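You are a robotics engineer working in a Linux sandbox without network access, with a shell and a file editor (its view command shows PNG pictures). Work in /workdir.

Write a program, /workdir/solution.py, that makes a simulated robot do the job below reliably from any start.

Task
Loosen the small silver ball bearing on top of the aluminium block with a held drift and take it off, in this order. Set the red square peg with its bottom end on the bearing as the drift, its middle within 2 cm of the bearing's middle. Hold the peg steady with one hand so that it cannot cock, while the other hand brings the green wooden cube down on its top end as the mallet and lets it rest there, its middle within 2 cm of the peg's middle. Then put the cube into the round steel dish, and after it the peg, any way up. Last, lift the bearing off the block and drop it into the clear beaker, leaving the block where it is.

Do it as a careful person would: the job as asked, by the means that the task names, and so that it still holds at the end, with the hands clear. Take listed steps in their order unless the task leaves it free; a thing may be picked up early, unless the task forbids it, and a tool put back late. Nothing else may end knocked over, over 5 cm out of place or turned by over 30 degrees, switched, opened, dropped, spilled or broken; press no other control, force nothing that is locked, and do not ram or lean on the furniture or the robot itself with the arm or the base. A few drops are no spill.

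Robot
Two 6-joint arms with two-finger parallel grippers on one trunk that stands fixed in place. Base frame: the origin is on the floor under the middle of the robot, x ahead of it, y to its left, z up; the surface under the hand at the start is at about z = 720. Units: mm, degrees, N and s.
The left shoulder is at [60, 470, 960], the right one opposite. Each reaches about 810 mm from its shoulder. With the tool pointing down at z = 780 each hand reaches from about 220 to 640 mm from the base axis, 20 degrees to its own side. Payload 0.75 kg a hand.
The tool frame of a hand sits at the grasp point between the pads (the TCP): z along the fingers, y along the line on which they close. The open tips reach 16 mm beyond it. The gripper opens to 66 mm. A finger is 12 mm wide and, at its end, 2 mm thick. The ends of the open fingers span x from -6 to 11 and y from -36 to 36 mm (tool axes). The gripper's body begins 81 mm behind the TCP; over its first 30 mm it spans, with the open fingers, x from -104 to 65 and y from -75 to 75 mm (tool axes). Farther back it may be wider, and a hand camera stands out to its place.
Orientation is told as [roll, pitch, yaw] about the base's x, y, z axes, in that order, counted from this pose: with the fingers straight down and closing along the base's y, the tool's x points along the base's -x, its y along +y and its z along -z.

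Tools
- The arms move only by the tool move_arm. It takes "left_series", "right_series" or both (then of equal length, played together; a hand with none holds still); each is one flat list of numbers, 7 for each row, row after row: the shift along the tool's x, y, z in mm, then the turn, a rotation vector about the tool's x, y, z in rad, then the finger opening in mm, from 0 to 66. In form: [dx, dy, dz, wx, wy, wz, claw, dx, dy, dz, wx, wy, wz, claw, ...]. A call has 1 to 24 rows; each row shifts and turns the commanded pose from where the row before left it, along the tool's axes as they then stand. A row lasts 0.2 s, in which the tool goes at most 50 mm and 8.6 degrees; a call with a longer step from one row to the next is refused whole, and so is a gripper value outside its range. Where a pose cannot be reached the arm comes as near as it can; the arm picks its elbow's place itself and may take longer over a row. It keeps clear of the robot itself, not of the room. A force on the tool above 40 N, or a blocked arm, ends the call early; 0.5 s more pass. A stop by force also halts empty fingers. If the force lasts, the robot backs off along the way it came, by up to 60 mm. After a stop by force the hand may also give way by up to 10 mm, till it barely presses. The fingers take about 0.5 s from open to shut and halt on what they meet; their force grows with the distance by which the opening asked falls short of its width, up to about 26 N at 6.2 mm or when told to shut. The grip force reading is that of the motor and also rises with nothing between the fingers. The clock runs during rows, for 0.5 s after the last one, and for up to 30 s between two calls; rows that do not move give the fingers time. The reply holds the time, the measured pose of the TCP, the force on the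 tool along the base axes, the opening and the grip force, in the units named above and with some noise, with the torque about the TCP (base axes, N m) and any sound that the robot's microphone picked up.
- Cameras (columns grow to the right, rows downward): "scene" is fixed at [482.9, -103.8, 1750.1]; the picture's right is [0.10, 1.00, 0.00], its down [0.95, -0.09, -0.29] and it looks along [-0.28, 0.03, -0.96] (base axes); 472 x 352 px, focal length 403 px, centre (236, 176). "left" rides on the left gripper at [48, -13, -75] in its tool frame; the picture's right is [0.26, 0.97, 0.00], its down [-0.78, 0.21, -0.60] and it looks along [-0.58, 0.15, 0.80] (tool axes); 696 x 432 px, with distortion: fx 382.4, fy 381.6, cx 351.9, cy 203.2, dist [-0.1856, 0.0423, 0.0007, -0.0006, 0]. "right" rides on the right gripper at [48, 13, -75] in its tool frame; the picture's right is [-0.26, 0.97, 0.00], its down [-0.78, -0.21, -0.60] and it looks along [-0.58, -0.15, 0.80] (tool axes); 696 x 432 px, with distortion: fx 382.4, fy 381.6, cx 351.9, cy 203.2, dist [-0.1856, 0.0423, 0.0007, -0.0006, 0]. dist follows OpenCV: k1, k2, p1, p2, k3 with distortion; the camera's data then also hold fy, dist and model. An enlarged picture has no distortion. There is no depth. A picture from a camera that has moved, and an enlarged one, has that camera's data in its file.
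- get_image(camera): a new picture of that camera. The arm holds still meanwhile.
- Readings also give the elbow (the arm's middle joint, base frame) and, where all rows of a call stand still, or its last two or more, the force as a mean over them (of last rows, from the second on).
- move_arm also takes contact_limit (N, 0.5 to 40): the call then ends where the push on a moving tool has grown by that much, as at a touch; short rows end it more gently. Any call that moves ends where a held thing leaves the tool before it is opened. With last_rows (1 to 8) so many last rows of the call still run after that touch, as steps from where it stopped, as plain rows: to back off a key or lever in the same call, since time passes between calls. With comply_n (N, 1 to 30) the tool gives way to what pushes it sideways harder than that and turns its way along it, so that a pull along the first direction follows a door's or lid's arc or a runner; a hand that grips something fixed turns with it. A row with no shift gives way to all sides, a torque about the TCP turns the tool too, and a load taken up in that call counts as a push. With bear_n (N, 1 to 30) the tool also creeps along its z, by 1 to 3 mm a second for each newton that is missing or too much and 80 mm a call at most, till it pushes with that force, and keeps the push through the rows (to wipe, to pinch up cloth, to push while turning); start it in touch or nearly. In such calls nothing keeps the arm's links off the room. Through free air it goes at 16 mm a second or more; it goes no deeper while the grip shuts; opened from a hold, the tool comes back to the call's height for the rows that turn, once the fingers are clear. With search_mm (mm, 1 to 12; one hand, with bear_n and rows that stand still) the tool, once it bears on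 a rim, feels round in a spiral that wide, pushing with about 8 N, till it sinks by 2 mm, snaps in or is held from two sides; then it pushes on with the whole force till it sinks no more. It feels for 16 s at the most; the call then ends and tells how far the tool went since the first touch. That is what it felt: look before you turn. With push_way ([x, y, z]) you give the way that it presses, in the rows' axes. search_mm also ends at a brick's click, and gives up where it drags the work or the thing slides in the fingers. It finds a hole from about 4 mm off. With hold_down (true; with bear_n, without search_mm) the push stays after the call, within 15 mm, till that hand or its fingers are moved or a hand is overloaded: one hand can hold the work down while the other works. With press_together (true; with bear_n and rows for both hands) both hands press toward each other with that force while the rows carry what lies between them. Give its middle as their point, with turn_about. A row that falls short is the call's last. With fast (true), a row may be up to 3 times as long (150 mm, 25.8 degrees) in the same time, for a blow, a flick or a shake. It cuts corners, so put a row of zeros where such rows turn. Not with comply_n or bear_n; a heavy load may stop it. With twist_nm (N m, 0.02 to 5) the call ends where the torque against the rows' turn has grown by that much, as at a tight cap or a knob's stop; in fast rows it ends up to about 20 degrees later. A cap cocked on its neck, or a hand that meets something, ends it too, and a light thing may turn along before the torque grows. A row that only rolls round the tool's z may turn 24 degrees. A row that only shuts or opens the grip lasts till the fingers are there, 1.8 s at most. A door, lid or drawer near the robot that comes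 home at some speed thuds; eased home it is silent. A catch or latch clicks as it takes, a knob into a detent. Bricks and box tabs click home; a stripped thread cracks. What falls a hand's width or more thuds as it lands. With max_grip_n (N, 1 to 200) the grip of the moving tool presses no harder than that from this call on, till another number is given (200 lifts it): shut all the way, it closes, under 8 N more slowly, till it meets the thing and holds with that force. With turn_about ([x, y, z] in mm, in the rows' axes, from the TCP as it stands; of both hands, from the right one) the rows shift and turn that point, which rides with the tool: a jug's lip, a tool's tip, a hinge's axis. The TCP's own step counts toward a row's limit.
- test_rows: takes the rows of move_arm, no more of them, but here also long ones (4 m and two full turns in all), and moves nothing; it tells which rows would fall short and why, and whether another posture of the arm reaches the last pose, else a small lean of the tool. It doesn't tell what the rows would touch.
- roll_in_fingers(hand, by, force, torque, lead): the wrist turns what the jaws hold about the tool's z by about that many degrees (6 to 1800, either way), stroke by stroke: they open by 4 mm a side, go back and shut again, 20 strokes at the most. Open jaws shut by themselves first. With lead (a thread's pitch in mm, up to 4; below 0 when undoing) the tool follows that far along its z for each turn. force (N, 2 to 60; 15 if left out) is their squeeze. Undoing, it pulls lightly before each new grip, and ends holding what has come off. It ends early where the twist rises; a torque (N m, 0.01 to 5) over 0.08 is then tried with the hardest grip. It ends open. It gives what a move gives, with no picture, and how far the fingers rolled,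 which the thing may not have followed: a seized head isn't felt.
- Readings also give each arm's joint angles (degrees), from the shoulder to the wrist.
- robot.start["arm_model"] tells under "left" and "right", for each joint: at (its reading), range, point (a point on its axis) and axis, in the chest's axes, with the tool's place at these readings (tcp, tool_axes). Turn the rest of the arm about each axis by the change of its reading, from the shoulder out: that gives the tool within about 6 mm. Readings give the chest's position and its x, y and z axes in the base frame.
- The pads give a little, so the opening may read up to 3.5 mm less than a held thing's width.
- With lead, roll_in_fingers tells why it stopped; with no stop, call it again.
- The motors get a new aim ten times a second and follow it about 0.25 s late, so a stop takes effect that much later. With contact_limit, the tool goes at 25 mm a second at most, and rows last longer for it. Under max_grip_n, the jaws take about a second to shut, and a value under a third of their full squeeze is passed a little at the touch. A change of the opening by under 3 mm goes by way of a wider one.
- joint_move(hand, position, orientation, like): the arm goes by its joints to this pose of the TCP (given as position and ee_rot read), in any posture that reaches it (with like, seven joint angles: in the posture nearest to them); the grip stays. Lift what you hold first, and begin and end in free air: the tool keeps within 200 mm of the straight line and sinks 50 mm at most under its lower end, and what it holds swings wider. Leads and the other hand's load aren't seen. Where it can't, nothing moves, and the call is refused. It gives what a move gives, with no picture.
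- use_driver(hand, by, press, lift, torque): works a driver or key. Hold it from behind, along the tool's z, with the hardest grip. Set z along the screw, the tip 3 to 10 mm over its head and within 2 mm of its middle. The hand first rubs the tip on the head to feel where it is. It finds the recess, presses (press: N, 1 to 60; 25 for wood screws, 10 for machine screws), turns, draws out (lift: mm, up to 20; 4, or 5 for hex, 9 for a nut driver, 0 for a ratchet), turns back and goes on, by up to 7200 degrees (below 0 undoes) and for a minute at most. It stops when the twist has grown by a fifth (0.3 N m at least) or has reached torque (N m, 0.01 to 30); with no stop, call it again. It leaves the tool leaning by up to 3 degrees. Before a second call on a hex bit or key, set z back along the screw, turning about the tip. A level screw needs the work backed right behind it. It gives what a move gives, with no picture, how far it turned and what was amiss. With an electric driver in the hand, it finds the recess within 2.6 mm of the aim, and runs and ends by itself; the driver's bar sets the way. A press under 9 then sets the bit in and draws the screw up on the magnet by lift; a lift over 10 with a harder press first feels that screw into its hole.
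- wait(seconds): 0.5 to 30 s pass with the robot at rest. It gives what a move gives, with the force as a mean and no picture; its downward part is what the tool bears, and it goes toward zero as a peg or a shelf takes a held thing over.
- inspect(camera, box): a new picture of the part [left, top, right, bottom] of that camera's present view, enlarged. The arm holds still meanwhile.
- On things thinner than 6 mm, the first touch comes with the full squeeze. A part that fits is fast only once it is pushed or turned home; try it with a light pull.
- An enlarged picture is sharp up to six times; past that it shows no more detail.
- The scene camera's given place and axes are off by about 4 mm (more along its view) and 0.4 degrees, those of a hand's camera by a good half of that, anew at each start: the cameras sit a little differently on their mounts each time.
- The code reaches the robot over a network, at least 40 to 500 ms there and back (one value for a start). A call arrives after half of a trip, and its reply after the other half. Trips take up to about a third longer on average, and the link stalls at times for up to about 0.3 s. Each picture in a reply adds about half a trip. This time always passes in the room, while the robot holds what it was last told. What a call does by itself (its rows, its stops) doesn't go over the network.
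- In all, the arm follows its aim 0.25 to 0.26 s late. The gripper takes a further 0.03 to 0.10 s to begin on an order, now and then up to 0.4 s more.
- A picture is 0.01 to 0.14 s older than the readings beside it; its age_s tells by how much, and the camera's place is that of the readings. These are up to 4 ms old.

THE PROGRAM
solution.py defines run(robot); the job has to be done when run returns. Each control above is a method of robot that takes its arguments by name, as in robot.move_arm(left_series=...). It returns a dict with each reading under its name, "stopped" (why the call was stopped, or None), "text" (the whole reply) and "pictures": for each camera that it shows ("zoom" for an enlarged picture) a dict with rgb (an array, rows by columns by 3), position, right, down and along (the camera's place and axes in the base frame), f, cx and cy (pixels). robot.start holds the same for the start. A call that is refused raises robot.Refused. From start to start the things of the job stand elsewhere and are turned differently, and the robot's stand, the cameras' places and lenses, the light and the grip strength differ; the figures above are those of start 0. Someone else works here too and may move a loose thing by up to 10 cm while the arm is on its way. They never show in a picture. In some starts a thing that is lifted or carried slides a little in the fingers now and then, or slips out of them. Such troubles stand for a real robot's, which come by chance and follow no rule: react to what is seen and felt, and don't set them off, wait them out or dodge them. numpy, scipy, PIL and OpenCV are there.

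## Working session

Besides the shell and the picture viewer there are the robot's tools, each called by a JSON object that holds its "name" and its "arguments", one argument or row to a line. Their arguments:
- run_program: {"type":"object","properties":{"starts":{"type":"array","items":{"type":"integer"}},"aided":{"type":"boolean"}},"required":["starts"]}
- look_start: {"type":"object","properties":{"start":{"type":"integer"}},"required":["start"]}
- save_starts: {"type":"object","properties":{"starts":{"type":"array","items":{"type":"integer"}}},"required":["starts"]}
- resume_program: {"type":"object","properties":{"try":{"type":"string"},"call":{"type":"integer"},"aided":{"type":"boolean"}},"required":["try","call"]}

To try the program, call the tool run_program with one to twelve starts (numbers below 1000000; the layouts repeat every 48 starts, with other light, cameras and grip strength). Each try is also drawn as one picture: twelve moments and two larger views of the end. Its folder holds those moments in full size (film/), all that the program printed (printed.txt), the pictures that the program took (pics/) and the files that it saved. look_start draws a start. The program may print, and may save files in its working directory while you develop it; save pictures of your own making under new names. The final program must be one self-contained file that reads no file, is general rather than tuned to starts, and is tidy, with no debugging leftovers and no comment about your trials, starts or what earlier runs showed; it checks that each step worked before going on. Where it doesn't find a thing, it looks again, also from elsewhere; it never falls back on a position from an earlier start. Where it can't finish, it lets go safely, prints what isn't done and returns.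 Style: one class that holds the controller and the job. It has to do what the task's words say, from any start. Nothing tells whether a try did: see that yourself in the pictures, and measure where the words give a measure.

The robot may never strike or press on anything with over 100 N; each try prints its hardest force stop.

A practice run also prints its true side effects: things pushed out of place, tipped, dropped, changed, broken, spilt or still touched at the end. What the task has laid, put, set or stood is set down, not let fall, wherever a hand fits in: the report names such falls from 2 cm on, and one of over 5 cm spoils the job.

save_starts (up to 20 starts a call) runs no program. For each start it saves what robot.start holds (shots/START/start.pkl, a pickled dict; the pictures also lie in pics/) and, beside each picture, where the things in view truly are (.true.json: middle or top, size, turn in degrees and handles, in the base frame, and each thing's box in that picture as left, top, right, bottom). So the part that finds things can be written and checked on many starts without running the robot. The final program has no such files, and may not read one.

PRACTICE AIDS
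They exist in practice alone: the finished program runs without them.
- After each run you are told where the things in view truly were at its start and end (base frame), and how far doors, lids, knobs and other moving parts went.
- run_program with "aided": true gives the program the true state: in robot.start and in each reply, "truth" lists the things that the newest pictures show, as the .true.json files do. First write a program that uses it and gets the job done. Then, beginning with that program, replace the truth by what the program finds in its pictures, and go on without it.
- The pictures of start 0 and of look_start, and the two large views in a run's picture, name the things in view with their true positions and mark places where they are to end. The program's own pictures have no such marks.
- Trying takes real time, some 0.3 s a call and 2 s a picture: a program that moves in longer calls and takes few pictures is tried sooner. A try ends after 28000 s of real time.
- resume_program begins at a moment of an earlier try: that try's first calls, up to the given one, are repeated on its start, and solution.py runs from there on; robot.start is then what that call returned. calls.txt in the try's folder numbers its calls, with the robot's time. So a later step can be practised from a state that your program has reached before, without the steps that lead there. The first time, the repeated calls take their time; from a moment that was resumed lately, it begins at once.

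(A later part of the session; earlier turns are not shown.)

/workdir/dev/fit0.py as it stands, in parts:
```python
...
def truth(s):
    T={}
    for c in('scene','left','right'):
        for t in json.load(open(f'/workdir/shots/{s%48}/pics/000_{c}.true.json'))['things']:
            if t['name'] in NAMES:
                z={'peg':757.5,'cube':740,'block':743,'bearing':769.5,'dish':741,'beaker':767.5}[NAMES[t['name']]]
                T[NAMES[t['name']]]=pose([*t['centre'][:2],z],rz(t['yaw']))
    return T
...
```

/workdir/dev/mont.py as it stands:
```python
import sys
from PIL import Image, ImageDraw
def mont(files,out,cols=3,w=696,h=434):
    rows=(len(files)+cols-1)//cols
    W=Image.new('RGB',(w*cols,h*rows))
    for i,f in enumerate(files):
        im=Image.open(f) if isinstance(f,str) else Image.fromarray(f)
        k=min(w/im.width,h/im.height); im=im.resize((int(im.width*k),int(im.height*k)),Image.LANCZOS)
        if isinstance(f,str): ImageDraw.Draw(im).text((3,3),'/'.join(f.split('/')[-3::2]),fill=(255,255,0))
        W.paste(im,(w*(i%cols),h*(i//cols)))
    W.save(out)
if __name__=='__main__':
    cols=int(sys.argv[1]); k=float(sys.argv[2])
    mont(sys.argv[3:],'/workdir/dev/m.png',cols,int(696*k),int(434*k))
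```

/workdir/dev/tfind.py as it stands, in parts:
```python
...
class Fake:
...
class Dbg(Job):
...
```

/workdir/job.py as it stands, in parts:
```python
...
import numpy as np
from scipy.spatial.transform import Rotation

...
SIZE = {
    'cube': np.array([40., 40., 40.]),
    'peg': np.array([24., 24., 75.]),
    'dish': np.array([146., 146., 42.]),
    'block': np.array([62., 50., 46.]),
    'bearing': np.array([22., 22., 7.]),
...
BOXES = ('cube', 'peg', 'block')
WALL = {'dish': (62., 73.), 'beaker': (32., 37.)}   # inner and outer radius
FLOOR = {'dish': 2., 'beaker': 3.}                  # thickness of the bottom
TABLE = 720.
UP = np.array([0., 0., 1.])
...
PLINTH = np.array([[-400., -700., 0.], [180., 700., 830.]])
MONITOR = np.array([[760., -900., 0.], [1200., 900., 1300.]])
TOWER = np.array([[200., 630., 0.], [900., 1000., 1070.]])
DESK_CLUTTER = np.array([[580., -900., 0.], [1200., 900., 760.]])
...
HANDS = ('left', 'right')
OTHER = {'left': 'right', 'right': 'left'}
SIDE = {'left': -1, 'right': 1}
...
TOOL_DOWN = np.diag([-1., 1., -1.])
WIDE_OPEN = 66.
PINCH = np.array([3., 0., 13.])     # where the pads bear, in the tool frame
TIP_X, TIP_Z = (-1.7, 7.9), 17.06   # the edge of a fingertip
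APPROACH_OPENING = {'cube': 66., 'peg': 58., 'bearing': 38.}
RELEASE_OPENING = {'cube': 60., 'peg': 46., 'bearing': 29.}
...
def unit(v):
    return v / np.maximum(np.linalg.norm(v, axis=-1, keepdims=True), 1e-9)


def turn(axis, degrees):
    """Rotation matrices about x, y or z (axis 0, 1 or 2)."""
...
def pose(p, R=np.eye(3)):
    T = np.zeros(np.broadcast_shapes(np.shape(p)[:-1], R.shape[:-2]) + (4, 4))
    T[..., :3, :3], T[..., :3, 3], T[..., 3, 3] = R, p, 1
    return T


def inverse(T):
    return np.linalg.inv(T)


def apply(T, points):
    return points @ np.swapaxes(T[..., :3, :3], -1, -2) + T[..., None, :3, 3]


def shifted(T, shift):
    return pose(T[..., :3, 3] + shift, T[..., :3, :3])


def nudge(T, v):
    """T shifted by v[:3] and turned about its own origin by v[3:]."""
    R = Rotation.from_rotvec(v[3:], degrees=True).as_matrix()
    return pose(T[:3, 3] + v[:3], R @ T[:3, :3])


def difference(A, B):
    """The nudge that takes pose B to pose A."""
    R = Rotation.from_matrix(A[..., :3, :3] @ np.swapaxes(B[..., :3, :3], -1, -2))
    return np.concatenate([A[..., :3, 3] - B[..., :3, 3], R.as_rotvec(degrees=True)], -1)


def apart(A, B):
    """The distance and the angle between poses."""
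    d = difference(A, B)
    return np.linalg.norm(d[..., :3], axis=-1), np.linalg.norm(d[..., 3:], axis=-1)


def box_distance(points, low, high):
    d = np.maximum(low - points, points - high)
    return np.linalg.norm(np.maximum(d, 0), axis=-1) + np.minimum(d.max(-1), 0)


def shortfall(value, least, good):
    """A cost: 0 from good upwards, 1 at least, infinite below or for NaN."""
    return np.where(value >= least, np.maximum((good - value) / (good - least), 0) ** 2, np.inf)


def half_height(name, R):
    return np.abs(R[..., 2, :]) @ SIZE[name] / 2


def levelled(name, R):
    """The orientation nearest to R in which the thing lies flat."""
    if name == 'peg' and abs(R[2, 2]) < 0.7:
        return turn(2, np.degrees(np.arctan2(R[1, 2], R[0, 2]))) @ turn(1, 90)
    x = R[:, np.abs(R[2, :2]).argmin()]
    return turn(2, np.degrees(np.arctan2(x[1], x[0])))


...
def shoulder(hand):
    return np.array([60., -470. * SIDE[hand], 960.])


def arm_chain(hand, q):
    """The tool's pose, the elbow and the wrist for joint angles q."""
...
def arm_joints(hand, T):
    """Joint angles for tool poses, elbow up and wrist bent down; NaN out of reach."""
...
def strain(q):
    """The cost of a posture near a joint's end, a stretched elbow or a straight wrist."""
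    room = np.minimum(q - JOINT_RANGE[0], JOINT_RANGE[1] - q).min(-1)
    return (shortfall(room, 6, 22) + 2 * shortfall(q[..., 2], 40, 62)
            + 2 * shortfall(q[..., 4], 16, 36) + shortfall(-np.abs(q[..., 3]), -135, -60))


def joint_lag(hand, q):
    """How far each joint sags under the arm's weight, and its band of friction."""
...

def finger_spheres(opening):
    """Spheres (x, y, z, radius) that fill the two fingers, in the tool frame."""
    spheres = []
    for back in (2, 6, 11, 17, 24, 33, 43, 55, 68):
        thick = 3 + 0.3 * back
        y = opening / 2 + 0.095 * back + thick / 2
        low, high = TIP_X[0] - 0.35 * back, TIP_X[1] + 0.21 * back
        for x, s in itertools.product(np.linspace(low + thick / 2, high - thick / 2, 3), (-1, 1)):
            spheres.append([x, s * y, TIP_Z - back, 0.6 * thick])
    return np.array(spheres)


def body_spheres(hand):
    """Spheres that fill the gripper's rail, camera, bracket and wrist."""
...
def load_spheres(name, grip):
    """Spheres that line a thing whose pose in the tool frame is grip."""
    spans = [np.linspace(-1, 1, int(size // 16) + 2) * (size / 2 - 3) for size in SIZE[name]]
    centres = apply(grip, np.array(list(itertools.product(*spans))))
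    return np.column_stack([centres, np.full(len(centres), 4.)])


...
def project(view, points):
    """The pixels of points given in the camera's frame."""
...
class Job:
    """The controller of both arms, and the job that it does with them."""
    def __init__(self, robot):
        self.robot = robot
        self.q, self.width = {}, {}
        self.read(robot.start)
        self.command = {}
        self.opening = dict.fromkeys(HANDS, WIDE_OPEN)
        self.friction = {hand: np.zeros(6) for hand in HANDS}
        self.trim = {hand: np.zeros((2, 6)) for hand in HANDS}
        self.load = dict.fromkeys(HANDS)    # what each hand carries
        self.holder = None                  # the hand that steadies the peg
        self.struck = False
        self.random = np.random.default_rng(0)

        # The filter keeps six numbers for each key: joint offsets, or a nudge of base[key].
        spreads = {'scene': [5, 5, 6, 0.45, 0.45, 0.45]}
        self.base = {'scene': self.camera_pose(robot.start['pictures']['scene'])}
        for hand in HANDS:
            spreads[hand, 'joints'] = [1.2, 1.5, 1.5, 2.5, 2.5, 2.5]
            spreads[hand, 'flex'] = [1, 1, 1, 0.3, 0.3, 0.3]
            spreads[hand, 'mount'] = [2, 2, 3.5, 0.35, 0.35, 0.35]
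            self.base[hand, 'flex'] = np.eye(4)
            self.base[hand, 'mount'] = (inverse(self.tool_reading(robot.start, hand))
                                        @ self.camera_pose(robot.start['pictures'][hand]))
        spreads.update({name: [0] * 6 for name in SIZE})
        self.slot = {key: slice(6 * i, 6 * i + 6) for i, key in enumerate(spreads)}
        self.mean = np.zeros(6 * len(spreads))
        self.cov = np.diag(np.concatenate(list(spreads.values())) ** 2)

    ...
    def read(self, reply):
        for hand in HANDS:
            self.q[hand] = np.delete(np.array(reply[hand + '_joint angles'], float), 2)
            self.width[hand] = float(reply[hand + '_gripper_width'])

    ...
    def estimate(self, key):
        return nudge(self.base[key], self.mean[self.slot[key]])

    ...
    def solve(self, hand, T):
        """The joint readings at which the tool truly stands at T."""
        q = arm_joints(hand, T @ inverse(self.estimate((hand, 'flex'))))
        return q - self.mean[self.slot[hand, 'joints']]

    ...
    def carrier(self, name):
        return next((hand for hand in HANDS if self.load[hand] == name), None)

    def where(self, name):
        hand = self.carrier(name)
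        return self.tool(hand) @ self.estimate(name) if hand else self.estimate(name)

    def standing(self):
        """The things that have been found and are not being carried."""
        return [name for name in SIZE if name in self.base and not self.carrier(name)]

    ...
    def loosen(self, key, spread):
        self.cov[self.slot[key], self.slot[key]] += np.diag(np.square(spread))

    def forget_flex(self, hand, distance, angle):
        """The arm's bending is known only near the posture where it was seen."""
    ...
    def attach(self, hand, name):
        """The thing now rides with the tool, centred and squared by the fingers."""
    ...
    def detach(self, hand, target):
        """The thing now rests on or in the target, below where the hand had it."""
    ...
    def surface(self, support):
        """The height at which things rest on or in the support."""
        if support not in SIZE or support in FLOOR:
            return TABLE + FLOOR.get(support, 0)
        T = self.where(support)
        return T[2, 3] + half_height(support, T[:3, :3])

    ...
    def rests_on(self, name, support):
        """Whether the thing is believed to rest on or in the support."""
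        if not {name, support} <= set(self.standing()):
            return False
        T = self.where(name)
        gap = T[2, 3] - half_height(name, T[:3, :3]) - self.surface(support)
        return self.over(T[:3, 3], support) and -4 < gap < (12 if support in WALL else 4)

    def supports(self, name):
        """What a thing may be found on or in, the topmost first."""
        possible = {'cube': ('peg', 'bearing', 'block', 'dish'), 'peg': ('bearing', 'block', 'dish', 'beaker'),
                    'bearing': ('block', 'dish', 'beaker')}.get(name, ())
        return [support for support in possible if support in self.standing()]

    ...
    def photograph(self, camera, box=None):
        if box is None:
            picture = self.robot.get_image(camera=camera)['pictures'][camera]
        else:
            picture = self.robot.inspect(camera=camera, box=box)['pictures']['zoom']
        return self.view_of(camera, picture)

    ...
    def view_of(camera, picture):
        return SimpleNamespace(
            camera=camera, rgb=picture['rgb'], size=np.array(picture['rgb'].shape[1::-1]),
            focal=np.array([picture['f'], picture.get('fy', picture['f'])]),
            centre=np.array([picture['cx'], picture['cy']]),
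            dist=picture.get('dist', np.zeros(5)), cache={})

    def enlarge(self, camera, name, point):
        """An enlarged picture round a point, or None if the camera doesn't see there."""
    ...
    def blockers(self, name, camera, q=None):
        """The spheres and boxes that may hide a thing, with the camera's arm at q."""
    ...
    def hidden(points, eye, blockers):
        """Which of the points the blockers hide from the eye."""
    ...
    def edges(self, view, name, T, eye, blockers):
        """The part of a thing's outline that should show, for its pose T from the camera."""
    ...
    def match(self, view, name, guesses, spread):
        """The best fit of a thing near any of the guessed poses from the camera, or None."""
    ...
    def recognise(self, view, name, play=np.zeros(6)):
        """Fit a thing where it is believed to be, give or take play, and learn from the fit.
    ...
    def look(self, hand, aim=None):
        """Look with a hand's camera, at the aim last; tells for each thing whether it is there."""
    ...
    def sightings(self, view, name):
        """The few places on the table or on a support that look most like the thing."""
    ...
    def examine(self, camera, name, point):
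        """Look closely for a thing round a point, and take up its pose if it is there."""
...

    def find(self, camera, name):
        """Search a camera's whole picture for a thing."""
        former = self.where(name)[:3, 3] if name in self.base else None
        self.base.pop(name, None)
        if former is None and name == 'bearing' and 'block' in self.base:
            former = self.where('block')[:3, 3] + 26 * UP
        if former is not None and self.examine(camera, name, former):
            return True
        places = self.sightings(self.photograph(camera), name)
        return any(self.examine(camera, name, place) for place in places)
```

```bash
cd /workdir; python3 - <<'E'
s=open('job.py').read()
a=s.index("    def find(self, camera, name):")
s=s[:a]+'''    def find(self, camera, name):
        """Search a camera's picture for a thing; the belief stays as it was if it isn't found."""
        before = dict(self.base), self.mean.copy(), self.cov.copy()
        if name in self.base:
            self.last_place[name] = self.where(name)[:3, 3]
            del self.base[name]
        likely = [self.last_place[name]] if name in self.last_place else []
        if name == 'bearing':
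            likely += [np.append(self.where(support)[:2, 3], self.surface(support) + 3.5)
                       for support in self.supports(name)]
        if not (any(self.examine(camera, name, place) for place in likely)
                or any(self.examine(camera, name, place)
                       for place in self.sightings(self.photograph(camera), name))):
            self.base, self.mean, self.cov = before
            return False
        T = self.where(name)
        if name == 'peg' and abs(T[2, 2]) < 0.7 and likely and T[:3, 2] @ (T[:3, 3] - likely[0]) < 0:
            # A peg that has toppled points away from where it stood.
            self.base[name] = self.base[name] @ pose(np.zeros(3), turn(0, 180))
        return True

    def still_there(self, name, view=None):
        """Check a thing in the scene camera, without learning; None if it is hidden."""
        before = self.mean.copy(), self.cov.copy()
        view = view or self.enlarge('scene', name, self.where(name)[:3, 3])
        answer = view and self.recognise(view, name, [1.5, 1.5, 0.5, 0.5, 0.5, 2])
        self.mean, self.cov = before
        return answer

    def glance(self):
        """Stop the step if the scene camera shows that a thing has been moved."""
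        view = self.photograph('scene')
        for name in self.standing():
            if self.still_there(name, view) is False and self.still_there(name) is False:
                before = dict(self.base), self.mean.copy(), self.cov.copy()
                former = self.where(name)
                if self.find('scene', name) and apart(self.where(name), former)[0] > 12:
                    raise RuntimeError(f'the {name} has been moved')
                self.base, self.mean, self.cov = before

    def search(self, name):
        """Find a thing with the scene camera, or else with the hands from several places."""
        if self.find('scene', name):
            return
        self.base.pop(name, None)
        for y, hand in itertools.product((470, 300, 130), HANDS):
            self.travel(hand, lookout(hand, y))
            self.look(hand)
            found = self.find(hand, name)
            self.park(hand)
            if found or self.find('scene', name):
                return
        raise RuntimeError(f'the {name} is nowhere to be seen')

    def survey(self):
        """Make sure of where everything is, and let both hands' cameras take their bearings."""
        for name in ('dish', 'beaker', 'block', 'peg', 'cube', 'bearing'):
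            if not self.carrier(name) and (name not in self.base or self.still_there(name) is False):
                self.search(name)
        for hand in HANDS:
            self.look(hand)

    # -------------------------------------------------------------- planning

    def arm_spheres(self, hand, q):
        """Centres and radii of spheres that fill an arm, up to the roots of its fingers."""
        tool, elbow, wrist = arm_chain(hand, q + self.mean[self.slot[hand, 'joints']])
        body, steps = body_spheres(hand), np.arange(6)[:, None] / 6
        links = [a[..., None, :] + steps * (b - a)[..., None, :]
                 for a, b in ((elbow, wrist), (elbow, shoulder(hand)))]
        return (np.concatenate([apply(tool, body[:, :3])] + links, -2),
                np.concatenate([body[:, 3], np.full(12, 42.)]))

    def tip_spheres(self, hand, q, opening, load):
        """The same for the fingers and for their load, given as its name and grip."""
        spheres = finger_spheres(opening)
        if load and load[1] is not None:
            spheres = np.concatenate([spheres, load_spheres(*load)])
        return apply(self.tool(hand, q), spheres[:, :3]), spheres[:, 3]

    def burden(self, hand):
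        """The present opening and load of a hand."""
        name = self.load[hand]
        return self.width[hand], name and (name, self.estimate(name))

    def distance(self, name, points):
        local = (points - self.where(name)[:3, 3]) @ self.where(name)[:3, :3]
        half = SIZE[name] / 2
        if name in BOXES:
            return box_distance(local, -half, half)
        inner, outer = WALL.get(name, (-11, 11))
        section = np.stack([np.hypot(local[..., 0], local[..., 1]), local[..., 2]], -1)
        return box_distance(section, np.array([inner, -half[2]]), np.array([outer, half[2]]))

    def clearance(self, hand, q, opening, load=None, touch=()):
        """The free room round an arm in each posture; fingers and load may meet what touch names."""
        other = OTHER[hand]
        their_centres, their_radii = map(np.concatenate, zip(
            self.arm_spheres(other, self.q[other]),
            self.tip_spheres(other, self.q[other], *self.burden(other))))
        least = np.full(len(q), np.inf)
        for (centres, radii), spared in ((self.arm_spheres(hand, q), ()),
                                         (self.tip_spheres(hand, q, opening, load), touch)):
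            gaps = [box_distance(centres, *box) for box in (PLINTH, MONITOR, TOWER)]
            gaps += [self.distance(name, centres) for name in self.standing()
                     if name not in spared and not (load and name == load[0])]
            if 'table' not in spared:
                gaps += [centres[..., 2] - TABLE, box_distance(centres, *DESK_CLUTTER)]
            gap = np.min(gaps, axis=0)
            near = box_distance(centres, their_centres.min(0), their_centres.max(0)) < 120
            gap[near] = np.minimum(gap[near], (cdist(centres[near], their_centres) - their_radii).min(1))
            least = np.minimum(least, (gap - radii).min(-1))
        return least

    def rate(self, hand, T, hover, opening, load=None, touch=()):
        """The cost of each tool pose in T together with the pose from which it is reached."""
        q, q_hover = self.solve(hand, T), self.solve(hand, hover)
        cost = strain(q) + 0.5 * strain(q_hover)
        for joints, weight in ((q, 4), (q_hover, 2)):
            usable = np.isfinite(cost)
            room = self.clearance(hand, joints[usable], opening, load, touch)
            cost[usable] += weight * shortfall(room, 2, 22)
        return cost

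    def detour(self, hand, T):
        """A small cost for poses far from the hand's present one."""
        distance, angle = apart(T, self.tool(hand))
        return np.minimum(distance / 20 + angle / 10, 1) * 0.8 + distance / 2000 + angle / 600

    def rate_grasps(self, hand, name, T, steady=False):
        """Tool poses that grasp a thing standing at T, with their costs."""
        if name == 'bearing':
            closing = turn(2, np.arange(0, 360, 15))[..., 0]
        else:
            closing = [s * axis for axis in T[:3, :2 if name == 'peg' else 3].T
                       for s in (-1, 1) if abs(axis[2]) < 0.75]
        tilts = np.arange(-65, 66, 5)
        tilts = tilts[np.abs(tilts) >= 50] if steady else tilts[np.abs(tilts) <= 55]
        downward = [unit(y * y[2] - UP) for y in closing]
        R = np.concatenate([np.column_stack([np.cross(y, z), y, z]) @ turn(1, -tilts)
                            for y, z in zip(closing, downward)])
        tilts = np.tile(tilts, len(closing))
        if name == 'bearing':
            rise = (apply(pose(np.zeros(3), R), PINCH - [[x, 0, TIP_Z] for x in TIP_X])[..., 2].max(1) - 3.5)
        elif name == 'peg':
            rise = -8 if steady else 2 + 16 * T[2, 2] ** 2
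        else:
            rise = 4
        tools = pose(T[:3, 3] + np.multiply.outer(rise, UP) - R @ PINCH, R)
        touch = (name, 'table') + (('block',) if name == 'bearing' else ())
        gone = (name, None) if steady else None
        cost = self.rate(hand, tools, backed_off(tools), APPROACH_OPENING[name], gone, touch)
        if steady:
            # The holder comes from its own side, and low, to leave room for the mallet.
            inward = unit(tools[:, :2, 2]) @ [0, SIDE[hand]]
            return tools, cost + shortfall(inward, 0, 0.9) + ((np.abs(tilts) - 62) / 12) ** 2
        return tools, cost + ((tilts - 5) / (25 if name == 'bearing' else 45)) ** 2

    def mallet_hand(self):
        return self.carrier('cube') or ('left' if self.where('cube')[1, 3] > 20 else 'right')

    def goals(self, name, target):
        """The poses in which a thing may be set down on or in the target, with their costs."""
        stances = [(np.eye(3), 0)]
        if name == 'peg':
            stances += [(turn(0, 180), 2)] + ([] if target == 'bearing' else [(turn(1, 90), 0.5)])
        if target == 'table':
            spots = [((x, y), abs(y) / 150 + abs(x - 400) / 300)
                     for x in range(300, 541, 60) for y in range(-180, 181, 60)]
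        else:
            middle = self.where(target)[:2, 3]
            spots = [(middle, 0.5)]
            if target == 'dish':
                spots += [(middle + (20 if name == 'cube' else 28) * way, 0)
                          for way in turn(2, np.arange(0, 360, 30))[:, :2, 0]]
        yaws = np.arange(0, 360, 10 if len(spots) == 1 else 15)
        yaw_costs = np.zeros(len(yaws))
        if (name, target) == ('peg', 'bearing'):
            centre = np.append(spots[0][0], self.surface(target) + SIZE[name][2] / 2)
            yaw_costs = np.tile([self.rate_grasps(OTHER[self.mallet_hand()], name, pose(centre, R), True)[1].min()
                                 for R in turn(2, yaws[:len(yaws) // 4])], 4)
        poses = [pose(np.append(xy, self.surface(target) + half_height(name, R)), turn(2, yaws) @ R)
                 for (R, _), (xy, _) in itertools.product(stances, spots)]
        costs = [a + b + yaw_costs for (_, a), (_, b) in itertools.product(stances, spots)]
        return np.concatenate(poses), np.concatenate(costs)

    def rate_goals(self, hand, name, grip, target, goals):
        """The tool poses for letting go of a thing held with that grip, with their costs."""
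        if target == 'beaker':
            choices = np.array(list(itertools.product(range(0, 360, 20), (-10, 0, 10, 25, 40), (22, 15, 8, 0, -8))))
            azimuth, tilt, depth = choices.T
            R = turn(2, azimuth) @ turn(1, -tilt) @ TOOL_DOWN
            tools = pose(self.where(target)[:3, 3] + np.outer(47.5 - depth, UP) - R @ grip[:3, 3], R)
            cost, touch = (22 - depth) / 5 + np.abs(tilt) / 20, ()
        else:
            tools, cost = goals[0] @ inverse(grip), goals[1]
            touch = {'bearing': ('bearing', 'block'), 'dish': ('table',)}.get(target, (target,))
            low = apply(tools, finger_spheres(RELEASE_OPENING[name])[:, :3])[..., 2].min(1)
            cost = np.where(low > self.surface(target), cost, np.inf)
        return tools, cost + self.rate(hand, tools, shifted(tools, 30 * UP),
                                       RELEASE_OPENING[name], (name, grip), touch)

    def choose_grasp(self, name, target, hands):
        """The hand and tool pose that best serve to take a thing and to bring it to the target."""
        T, goals = self.where(name), self.goals(name, target)
        best, least = None, np.inf
        for hand in hands:
            tools, costs = self.rate_grasps(hand, name, T)
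            costs += self.detour(hand, tools)
            for i in np.argsort(costs)[:40]:
                if costs[i] < least:
                    cost = costs[i] + self.rate_goals(hand, name, inverse(tools[i]) @ T, target, goals)[1].min()
                    if cost < least:
                        best, least = (hand, tools[i]), cost
        return best

    def choose_goal(self, hand, target):
        """The best tool pose for letting go of the hand's load at the target, or None."""
        name = self.load[hand]
        tools, costs = self.rate_goals(hand, name, self.estimate(name), target, self.goals(name, target))
        costs += self.detour(hand, tools)
        return tools[costs.argmin()] if np.isfinite(costs.min()) else None

    def viewpoints(self, hand, name, near):
        """Tool poses not far from near, from which the hand's camera sees a thing; best first."""
        thing = self.where(name)
        top = thing[:3, 3] + UP * max(half_height(name, thing[:3, :3]) - 20, 0)
        spots = itertools.product((-80, -45, -15), (-70, 0, 70), (75, 115, 160, 210))
        turns = [turn(2, yaw) @ near[:3, :3] @ turn(1, pitch)
                 for yaw in (-30, 0, 30) for pitch in (-15, 0, 15, 35)]
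        tools = np.array([pose(top - R @ spot, R) for spot, R in itertools.product(spots, turns)])
        q = self.solve(hand, tools)
        distance, angle = apart(tools, near)
        costs = strain(q) + distance / 120 + angle / 50
        usable = np.isfinite(costs)
        costs[usable] += 3 * shortfall(self.clearance(hand, q[usable], *self.burden(hand)), 15, 40)
        view, rated = self.view_of(hand, self.robot.start['pictures'][hand]), []
        for i in np.argsort(costs)[:80]:
            if np.isfinite(costs[i]):
                eye = tools[i] @ self.estimate((hand, 'mount'))
                T = inverse(eye) @ thing
                share = self.edges(view, name, T, eye, self.blockers(name, hand, q[i])).share
                rim = np.abs(project(view, T[:3, 3]) * 2 / view.size - 1).max()
                slant = 1 + unit(thing[:3, 3] - eye[:3, 3])[2]
                if share > 0.35:
                    rated.append((costs[i] + 4 * (1 - share) + 4 * max(rim - 0.55, 0) + 3 * slant ** 2, i))
        return [tools[i] for _, i in sorted(rated)]

    def route(self, hand, goal):
        """A dense path of joint angles to the goal that keeps clear of everything."""
        start, burden = self.q[hand], self.burden(hand)

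        def raised(q, height):
            T = self.tool(hand, q)
            inward = unit((shoulder(hand) - T[:3, 3]) * [1, 1, 0])
            return self.solve(hand, shifted(T, height * UP + 0.3 * max(height - 50, 0) * inward))

        def rated(corners):
            corners = np.array([start, *corners, goal])
            if not np.all(np.isfinite(strain(corners[1:-1]))):
                return np.inf, None
            path = np.concatenate([np.linspace(a, b, int(np.abs(b - a).max() / 1.5) + 2)[1:]
                                   for a, b in zip(corners, corners[1:])])
            tools = self.tool(hand, np.vstack([start, path]))
            distance, angle = apart(tools[1:], tools[:-1])
            gone = np.cumsum(distance + angle)
            room = self.clearance(hand, path, *burden)
            wanted = np.minimum(np.minimum(ends[0] + gone / 5, ends[1] + (gone[-1] - gone) / 5), 30)
            if np.any(room < np.minimum(wanted - 4, 6)):
                return np.inf, None
            return gone[-1] / 100 + max(np.max(wanted - room) - 2, 0) / 3, path

        ends = self.clearance(hand, np.array([start, goal]), *burden)
        heights = (0, 50, 100, 170)
        options = [rated([raised(start, a), raised(goal, b)]) for a in heights for b in heights]
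        if all(path is None for _, path in options):
            middles = (start + goal) / 2 + self.random.normal(size=(60, 6)) * [15, 15, 15, 25, 20, 25]
            options = [rated([raised(start, 40), middle, raised(goal, 40)]) for middle in middles]
        path = min(options, key=lambda option: option[0])[1]
        if path is None:
            raise RuntimeError(f'the {hand} arm has no free way')
        return path

    # ---------------------------------------------------------------- moving

    def swing(self, hand, q):
        """Go by the robot's own joint move, which also makes the commanded pose known."""
        T = arm_chain(hand, q - joint_lag(hand, q)[0])[0]
        angles = Rotation.from_matrix(T[:3, :3] @ TOOL_DOWN).as_euler('xyz', degrees=True)
        self.command[hand], self.friction[hand] = T, np.zeros(6)
        self.read(self.robot.joint_move(hand=hand, position=T[:3, 3].tolist(), orientation=angles.tolist(),
                                        like=np.insert(q, 2, 0).tolist()))

    def send(self, hand, commands, openings):
        """Play commanded tool poses and finger openings, as rows."""
        rows, previous = [], self.command[hand]
        for command, opening in zip(commands, openings):
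            step = difference(command, previous)
            parts = int(max(np.linalg.norm(step[:3]) / 48, np.linalg.norm(step[3:]) / 8.3)) + 1
            for _ in range(parts):
                local = np.radians(previous[:3, :3].T @ step[3:] / parts)
                row = [*(previous[:3, :3].T @ step[:3] / parts), *local, opening]
                previous = nudge(previous, step / parts)
                rows.append(([float(value) for value in row], previous))
        for first in range(0, len(rows), 24):
            batch, before = rows[first:first + 24], self.tool(hand)
            reply = self.robot.move_arm(**{hand + '_series': [value for row, _ in batch for value in row]})
            self.command[hand], self.opening[hand] = batch[-1][1], batch[-1][0][6]
            self.read(reply)
            self.forget_flex(hand, *apart(self.tool(hand), before))
            if reply['stopped']:
                self.swing(hand, self.q[hand])
                raise RuntimeError(f"the {hand} arm was stopped ({reply['stopped']})")
            if self.load[hand] and self.opening[hand] == 0 and not self.grips(hand, self.load[hand]):
                raise RuntimeError(f'the {self.load[hand]} has slipped')

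    def follow(self, hand, path, pace, start=None):
        """Follow joint angles at up to pace mm a row, commanding ahead of sag and friction."""
        path = np.vstack([self.q[hand] if start is None else start, path])
        tools = arm_chain(hand, path)[0]
        distance, angle = apart(tools[1:], tools[:-1])
        effort = np.max([distance / pace, angle / 6, np.abs(np.diff(path, axis=0)).max(1) / 6], axis=0)
        effort = np.append(0, np.cumsum(effort))
        phases = np.linspace(0, np.pi, int(1.6 * effort[-1]) + 3)
        aims = np.column_stack([np.interp(effort[-1] * (1 - np.cos(phases)) / 2, effort, joint)
                                for joint in path.T])
        commands = []
        for before, q in zip(aims, aims[1:]):
            side = self.friction[hand] = np.clip(self.friction[hand] + (q - before) / 0.06, -1, 1)
            sag, band = joint_lag(hand, q)
            trim = (self.trim[hand] * [1 - side, 1 + side]).sum(0) / 2
            commands.append(arm_chain(hand, q - sag + band * side - trim)[0])
        self.send(hand, commands + commands[-1:], [self.opening[hand]] * (len(commands) + 1))

    def move(self, hand, path, pace):
        """Follow a path through free air, and learn from what it missed."""
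        self.follow(hand, path, pace)
        side = self.friction[hand]
        miss = np.clip(self.q[hand] - path[-1], -0.5, 0.5)
        self.trim[hand] = np.clip(self.trim[hand] + 0.4 * miss * [1 - side, 1 + side], -0.7, 0.7)

    def straight(self, hand, start, T):
        """The joint angles along the straight line from one tool pose to another."""
        path = self.solve(hand, np.array([nudge(start, share * difference(T, start))
                                          for share in np.linspace(0, 1, 7)[1:]]))
        if np.isnan(path).any():
            raise RuntimeError(f'the {hand} arm cannot reach that far')
        return path

    def reach(self, hand, T, within=1.2):
        """Go straight to a nearby pose, and correct a miss of more than within mm sideways."""
        for _ in range(3):
            self.move(hand, self.straight(hand, self.tool(hand), T), 10)
            miss = difference(self.tool(hand), T)
            if np.hypot(miss[0], miss[1]) < within and abs(miss[2]) < 2.5 * within:
                return

    def lower(self, hand, T):
        """Sink to a pose and on, until something underneath holds the hand back."""
        aim = shifted(T, 1.5 * UP)
        path = self.straight(hand, self.tool(hand), aim)
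        self.follow(hand, path, 4)
        for _ in range(7):
            height, start, further = self.tool(hand)[2, 3], path[-1], shifted(aim, -2 * UP)
            path, aim = self.straight(hand, aim, further), further
            self.follow(hand, path, 2, start)
            if height - self.tool(hand)[2, 3] < 0.7 and self.tool(hand)[2, 3] - aim[2, 3] > 1.5:
                return
        raise RuntimeError(f'the {hand} hand met nothing to rest on')

    def back_off(self, hand):
        """Draw the hand out of close quarters, the way that has most room."""
        T, burden = self.tool(hand), self.burden(hand)
        ways = [UP] if self.load[hand] else [UP, -T[:3, 2], unit(UP - T[:3, 2])]
        paths = [self.solve(hand, shifted(T, np.outer(np.arange(8, 49, 8), way))) for way in ways]
        paths = [path for path in paths if not np.isnan(path).any()]
        rooms = [self.clearance(hand, path, *burden) for path in paths]
        if paths:
            self.move(hand, paths[np.argmax([room.min() + room.mean() / 3 for room in rooms])], 10)

    def travel(self, hand, T, opening=WIDE_OPEN):
        """Go to a pose by a free route; empty fingers take on the opening once they are clear."""
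        distance, angle = apart(T, self.tool(hand))
        if distance + angle > 40 and self.clearance(hand, self.q[hand][None], *self.burden(hand))[0] < 14:
            self.back_off(hand)
        if not self.load[hand] and self.opening[hand] != opening:
            self.set_fingers(hand, [opening] * 2)
        goal = self.solve(hand, T)
        if np.isnan(goal).any():
            raise RuntimeError(f'the {hand} arm cannot reach that far')
        self.move(hand, self.route(hand, goal), 24 if self.load[hand] else 36)

    def park(self, hand):
        if apart(self.tool(hand), lookout(hand))[0] > 40:
            self.travel(hand, lookout(hand))

    def set_fingers(self, hand, openings):
        self.send(hand, [self.command[hand]] * len(openings), openings)

    def open_fingers(self, hand, opening):
        self.set_fingers(hand, [*np.arange(max(self.width[hand] - 3, 0), opening - 3, 4), opening, opening])

    def grips(self, hand, name):
        return -4.5 < self.width[hand] - SIZE[name][0] < 2.5

    # ----------------------------------------------------------------- steps

    def watch(self, hand, name, near):
        """Go where the hand's camera sees a thing, and make sure of its place."""
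        tried = []
        for T in self.viewpoints(hand, name, near):
            if len(tried) < 2 and all(apart(T, earlier)[0] > 50 for earlier in tried):
                tried.append(T)
                self.travel(hand, T)
                self.glance()
                if self.look(hand, name)[name]:
                    return
        raise RuntimeError(f'the {hand} camera does not see the {name} in its place')

    def grasp(self, hand, name, T):
        """Bring the fingers round a thing, guided by the hand's camera, and shut them."""
        hold = inverse(self.where(name)) @ T
        if sum(apart(T, self.tool(hand))) > 20:
            self.watch(hand, name, backed_off(T))
            self.travel(hand, backed_off(self.where(name) @ hold), APPROACH_OPENING[name])
            if self.look(hand, name)[name] is False:
                raise RuntimeError(f'the {name} is not where it was')
        above = 6 * UP if name == 'bearing' else 0
        for _ in range(3):
            self.reach(hand, shifted(self.where(name) @ hold, above))
            if self.look(hand, name)[name] is False:
                raise RuntimeError(f'the {name} is not between the fingers')
            if np.linalg.norm(difference(self.tool(hand), self.where(name) @ hold)[:2]) < 1.6:
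                break
        if name == 'bearing':
            self.lower(hand, self.where(name) @ hold)
        width = SIZE[name][0]
        self.set_fingers(hand, [*np.arange(width + 12, width - 9, -4), 0, 0])
        if not self.grips(hand, name):
            self.open_fingers(hand, APPROACH_OPENING[name])
            raise RuntimeError(f'the grasp of the {name} failed')

    def pick(self, name, target, hands=HANDS):
        """Lift a thing, held so that it can go to the target if that is possible; gives the hand."""
        hands = [hand for hand in hands if not self.load[hand] and hand != self.holder]
        choice = self.choose_grasp(name, target, hands) or self.choose_grasp(name, 'table', hands)
        if not choice:
            raise RuntimeError(f'no hand can get at the {name}')
        hand, T = choice
        self.grasp(hand, name, T)
        self.attach(hand, name)
        self.back_off(hand)
        self.look(hand)
        return hand

    def put(self, hand, target):
        """Set the hand's load down on or in the target and open the fingers, without leaving."""
        name = self.load[hand]

        def goal():
            T = self.choose_goal(hand, target)
            if T is None:
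                raise RuntimeError(f'the {hand} hand cannot bring the {name} to the {target}')
            return T

        if target != 'table':
            self.watch(hand, target, shifted(goal(), 30 * UP))
        for _ in range(3):
            self.travel(hand, shifted(goal(), 25 * UP))
            seen = self.look(hand, target)
            if seen.get(name) is False:
                raise RuntimeError(f'the {name} sits wrongly in the fingers')
            T = goal()
            if sum(apart(shifted(T, 25 * UP), self.tool(hand))) > 25:
                continue
            if target == 'beaker':
                self.reach(hand, shifted(T, 20 * UP))
                self.reach(hand, T, 2.5)
                break
            planned = T @ self.estimate(name)
            self.reach(hand, shifted(T, 9 * UP))
            self.lower(hand, T)
            self.look(hand)
            miss = difference(self.where(name), planned)
            if np.hypot(miss[0], miss[1]) < 4 and abs(miss[2]) < 5 and np.hypot(miss[3], miss[4]) < 5:
                break
            self.reach(hand, shifted(self.tool(hand), 20 * UP), 5)
        else:
            raise RuntimeError(f'the {name} would not settle on the {target}')
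        self.open_fingers(hand, RELEASE_OPENING[name])
        self.detach(hand, target)
        if target == 'beaker':
            self.loosen(name, [10, 10, 0, 0, 0, 0])
        elif self.look(hand, name)[name] is False:
            raise RuntimeError(f'the {name} did not stay on the {target}')

    def transfer(self, name, target, hands=HANDS):
        """Bring a thing to the target, by way of the table if one grasp won't do."""
        for _ in range(3):
            if self.rests_on(name, target):
                return
            hand = self.carrier(name) or self.pick(name, target, hands)
            self.put(hand, 'table' if self.choose_goal(hand, target) is None else target)
            self.park(hand)
            if self.still_there(name) is False:
                raise RuntimeError(f'the {name} is not where it was put')
        if not self.rests_on(name, target):
            raise RuntimeError(f'the {name} could not be brought to the {target}')

    def strike(self):
        """Hold the peg with one hand while the other brings the cube to rest on it."""
        mallet = self.mallet_hand()
        holder = OTHER[mallet]
        tools, costs = self.rate_grasps(holder, 'peg', self.where('peg'), steady=True)
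        if not np.isfinite(costs.min()):
            self.put(self.pick('peg', 'table'), 'table')
            raise RuntimeError('the peg could not be held as it stood')
        self.grasp(holder, 'peg', tools[costs.argmin()])
        self.holder = holder
        self.look(holder, 'peg')
        if not self.load[mallet]:
            self.pick('cube', 'peg', [mallet])
        self.put(mallet, 'peg')
        self.read(self.robot.wait(seconds=2))
        self.look(mallet, 'cube')
        if not (self.grips(holder, 'peg') and self.rests_on('cube', 'peg') and self.rests_on('peg', 'bearing')):
            raise RuntimeError('the cube does not rest on the held peg')
        self.struck = True

    def release_peg(self):
        hand, self.holder = self.holder, None
        if hand:
            self.open_fingers(hand, APPROACH_OPENING['peg'])
            self.park(hand)

    def work(self):
        """Do what is left of the job, in its order."""
        self.survey()
        if not self.struck:
            self.transfer('bearing', 'block')
            self.transfer('peg', 'bearing')
            self.strike()
        self.transfer('cube', 'dish')
        self.release_peg()
        self.transfer('peg', 'dish')
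        self.transfer('bearing', 'beaker')
        self.survey()
        if self.undone():
            raise RuntimeError('the last look shows that the job is not done')

    def undone(self):
        steps = [] if self.struck else ['striking the held peg on the bearing with the cube']
        return steps + [f'putting the {name} into the {target}'
                        for name, target in (('cube', 'dish'), ('peg', 'dish'), ('bearing', 'beaker'))
                        if not self.rests_on(name, target)]

    def withdraw(self):
        """After a setback: note what the hands have lost, and take them out of the way."""
        self.read(self.robot.wait(seconds=1))
        for hand in HANDS:
            name = self.load[hand]
            if name and not self.grips(hand, name) and not self.look(hand).get(name):
                self.last_place[name] = self.where(name)[:3, 3]
                self.load[hand] = None
                del self.base[name]
            if hand != self.holder:
                self.park(hand)
        self.release_peg()

    def give_up(self):
        """Set down whatever is still held, and tell what is not done."""
        for hand in HANDS:
            try:
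                if self.load[hand]:
                    self.put(hand, 'table')
                self.park(hand)
            except (RuntimeError, self.robot.Refused) as trouble:
                print(f'Could not clear the {hand} hand: {trouble}.')
        print('Not done:', '; '.join(self.undone()))

    def run(self):
        for hand in HANDS:
            self.swing(hand, arm_joints(hand, lookout(hand)))
        for attempt in range(10):
            try:
                if attempt:
                    self.withdraw()
                self.work()
                print('The job is done.')
                return
            except (RuntimeError, self.robot.Refused) as trouble:
                print(f'Setback: {trouble}.')
        self.give_up()


def run(robot):
    Job(robot).run()
'''
s=s.replace("from scipy.spatial.transform import Rotation","from scipy.spatial.distance import cdist\nfrom scipy.spatial.transform import Rotation")
s=s.replace("'beaker': (32., 37.)}","'beaker': (32., 40.)}")
s=s.replace("        self.struck = False\n","        self.struck = False\n        self.last_place = {}\n")
s=s.replace('''def finger_spheres(opening):''','''def lookout(hand, y=470):
    """A tool pose high at the hand's own side, its camera facing the middle of the table."""
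    return pose([330, -y * SIDE[hand], 1040], turn(2, 70 * SIDE[hand]) @ turn(1, -y / 30) @ TOOL_DOWN)


def backed_off(T):
    """The pose from which a grasp at T is approached."""
    return T @ pose([6, 0, -48])


def finger_spheres(opening):''',1)
open('job.py','w').write(s)
E
export OMP_NUM_THREADS=1 OPENBLAS_NUM_THREADS=1; python3 dev/tfind.py 0 9 & python3 dev/tfind.py 9 18; wait
```

```text
109 | cube [-1  7  0] 0.81,0.81| peg [-2  7  0] 0.82,0.82| dish [-1  4  0] 0.65,0.64| bloc [-2  7  0] 0.41,0.42,0.43,0.39,0.68,0.68| bear [-2  7  0] 0.75,0.75| beak [-5  6  0] 0.9,0.9 9s
100 | cube [ 3 -3  0] 0.87,0.87| peg [ 2 -1  0] 0.84,0.84| dish [ 2 -2  0] 0.76,0.77| bloc [ 1 -1  0] 0.84,0.84| bear [ 1 -1  0] 0.74,0.74| beak [-1 -3  0] 0.79,0.79 11s
112 | cube [2 1 0] 0.85,0.85| peg [1 1 0] 0.8,0.8| dish [1 1 0] 0.81,0.59| bloc NO 0.79,0.45,0.41,0.42,0.3,0.36,0.26,0.27| bear [ 12   3 -46] 0.16,0.27,0.76,0.77| beak [ 0 -2  0] 0.79,0.79 10s
101 | cube [4 0 0] 0.85,0.85| peg [4 0 0] 0.71,0.71| dish [3 0 0] 0.76,0.76| bloc [4 1 0] 0.78,0.79| bear [3 1 0] 0.71,0.71| beak [2 0 0] 0.81,0.81 10s
115 | cube [  2 -10   0] 0.84,0.84| peg [ -1 -10   0] 0.83,0.83| dish [  1 -10   0] 0.76,0.76| bloc [ -1 -10   0] 0.74,0.74| bear [-1 -9  0] 0.79,0.79| beak [ -1 -11   0] 0.81,0.73 12s
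96 | cube [-5  2  0] 0.83,0.84| peg [-7  3  0] 0.85,0.85| dish [-4  0  0] 0.67,0.66| bloc NO 0.22,0.28,0.73,0.4,0.41,0.42,0.37,0.37| bear [ 11  -6 -46] 0.18,0.22,0.68,0.69| beak [-8  1  0] 0.84,0.84 12s
119 | cube [-9 -5  0] 0.83,0.83| peg [-8 -4  0] 0.84,0.84| dish [-9 -4  0] 0.81,0.81| bloc [-7 -5  0] 0.38,0.39,0.64,0.63| bear [-6 -4  0] 0.74,0.74| beak [-6 -6  0] 0.84,0.84 11s
97 | cube [ 4 -3  0] 0.83,0.83| peg [ 4 -1  0] 0.89,0.89| dish [ 3 -2  0] 0.79,0.79| bloc NO 0.81,0.43,0.48,0.49,0.36,0.44,0.22,0.26| bear [  5  -6 -46] 0.15,0.18,0.81,0.81| beak [ 3 -2  0] 0.85,0.86 14s
123 | cube [-5 -6  0] 0.77,0.77| peg [-5 -7  0] 0.8,0.8| dish [-6 -6  0] 0.71,0.7| bloc [-5 -6  0] 0.83,0.83| bear [-5 -5  0] 0.8,0.79| beak [-5 -7  0] 0.31,0.33,0.84,0.84 13s
98 | cube [-3 -6  0] 0.84,0.84| peg [-3 -4  0] 0.82,0.82| dish [-5 -5  0] 0.77,0.76| bloc [-3 -5  0] 0.8,0.8| bear [-3 -5  0] 0.82,0.82| beak [-2 -5  0] 0.84,0.84 13s
127 | cube [-1  4  0] 0.85,0.85| peg [-2  4  0] 0.82,0.82| dish [-1  4  0] 0.79,0.79| bloc [-2  4  0] 0.82,0.82| bear [-2  4  0] 0.75,0.75| beak [-1  2  0] 0.88,0.88 10s
99 | cube [0 4 0] 0.82,0.82| peg [-1  3  0] 0.8,0.8| dish [0 4 0] 0.8,0.8| bloc [-1  4  0] 0.77,0.77| bear [-2  4  0] 0.79,0.79| beak [-1  1  0] 0.86,0.86 10s
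131 | cube [-4 -4  0] 0.83,0.84| peg [-5 -4  0] 0.82,0.82| dish [-5 -2  0] 0.79,0.57| bloc [-5 -5  0] 0.32,0.33,0.74,0.74| bear [-5 -4  0] 0.76,0.76| beak [-5 -6  0] 0.83,0.83 13s
102 | cube [ -2 -11   0] 0.82,0.83| peg [-1 -9  0] 0.76,0.77| dish NO 0.56,0.58,0.23,0.21,0.29,0.29,0.13,0.13| bloc [-1 -9  0] 0.7,0.7| bear [-1 -9  0] 0.73,0.73| beak [-3 -9  0] 0.83,0.83 11s
136 | cube [  0 -14   0] 0.86,0.86| peg [ 0 -9  0] 0.74,0.74| dish [ -2 -12   0] 0.76,0.76| bloc NO 0.71,0.38,0.23,0.27,0.38,0.43,0.27,0.35| bear [ -4 -19 -46] 0.12,0.14,0.66,0.66| beak [ 0 -8  0] 0.83,0.83 12s
104 | cube [  4 -11   0] 0.83,0.83| peg [ 3 -9  0] 0.76,0.64| dish [  1 -12   0] 0.79,0.62| bloc [-2 -4  0] 0.76,0.5| bear [  3 -11   0] 0.73,0.73| beak [  3 -11   0] 0.78,0.78 9s
141 | cube [5 7 0] 0.87,0.86| peg [1 8 0] 0.86,0.87| dish [4 5 0] 0.63,0.64| bloc [2 8 0] 0.29,0.28,0.78,0.78| bear [2 8 0] 0.77,0.77| beak [-2 10  0] 0.83,0.83 12s
106 | cube [ 8 -3  0] 0.83,0.83| peg [7 1 0] 0.84,0.84| dish [6 0 0] 0.75,0.73| bloc [6 0 0] 0.42,0.48,0.46,0.45,0.66,0.66| bear [5 1 0] 0.72,0.72| beak [4 0 0] 0.84,0.84 14s
```

```bash
cd /workdir; python3 - <<'E'
s=open('job.py').read()
s=s.replace("    x = R[:, np.abs(R[2, :2]).argmin()]\n","    x = R[:, 1 if abs(R[2, 0]) > 0.7 else 0]\n")
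open('job.py','w').write(s)
E
cat > dev/tdish.py <<'E'
from tfind import *
fs=sorted(glob.glob('/workdir/runs/01[01]_start*/log.pkl')); ims=[]; prof=[]
for f in fs:
    s=int(f.split('start')[1].split('/')[0]); tr=truth(s); r=Fake(pickle.load(open(f,'rb'))); j=Dbg(r); j.ims=[]; j.fits=[]
    v=j.view_of('scene',r.L[6]['reply']['pictures']['zoom']); eye=j.eye('scene'); g=inverse(eye)@tr['dish']
    fit=j.match(v,'dish',[g],np.diag([12,12,5,.5,.5,.5])**2.)
    T=nudge(fit.guess,fit.nudge); a=np.radians(np.arange(0,360,2)); rr=np.arange(52,80,.2); rows=[]
    for z in(20,-17):
        P=np.stack([np.outer(rr,np.cos(a)),np.outer(rr,np.sin(a)),np.full((len(rr),len(a)),z)],-1)
        u=project(v,apply(T,P.reshape(-1,3))).reshape(len(rr),len(a),2).astype(np.float32); rows.append(cv2.remap(v.rgb,u,None,cv2.INTER_LINEAR))
    im=np.vstack(rows)
    for k in(0,140):
        for x in(55,60,65,70,75): im[k+int((x-52)/.2),:6]=(255,0,0)
    ims.append(im); print(s,round(fit.quality,2),fit.nudge,end='; ')
mont(ims,'/workdir/dev/m.png',9,200,320)
E
cd dev; python3 tdish.py
```

```text
100 0.67 [  0.   -3.  -18.7   0.3   0.6  -0.1]; 101 0.68 [ -1.    4.  -10.2   0.2  -0.2   0. ]; 96 0.63 [ 0.8  8.7 -2.6 -0.  -0.2  0.1]; 97 0.62 [ -2.8   1.2 -16.4   0.7   0.1  -0. ]; 98 0.64 [ -7.6  -1.3 -24.8   0.   -0.1   0. ]; 99 0.6 [-6.4 -2.5  4.6  0.2  0.  -0. ]; 102 0.65 [ -1.4  -8.2 -11.    0.5  -0.4   0.1]; 104 0.53 [-9.1 -4.1 -7.  -0.  -0.5  0.1]; 106 0.5 [-5.8 -7.9  0.5 -0.1  0.3 -0. ]; 109 0.56 [ 4.7  8.   0.2  0.1  0.  -0. ]; 112 0.7 [ -3.4  -1.6 -13.5   0.2   0.5  -0. ]; 115 0.66 [  5.9   3.1 -17.6   0.5   0.4  -0.2]; 119 0.64 [  1.7 -11.  -17.7   1.   -0.1   0.1]; 123 0.68 [ -6.   -0.9 -14.3   0.3  -0.4   0.1]; 127 0.64 [  4.5   3.8 -12.3   0.4  -0.2   0. ]; 131 0.56 [ 1.7  5.7  0.1  0.3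  0.  -0. ]; 136 0.55 [-8.7 -4.3 -2.2  0.1 -0.1  0. ]; 141 0.56 [-9.2  2.6 -6.9  0.3 -0.1  0. ]; 
```

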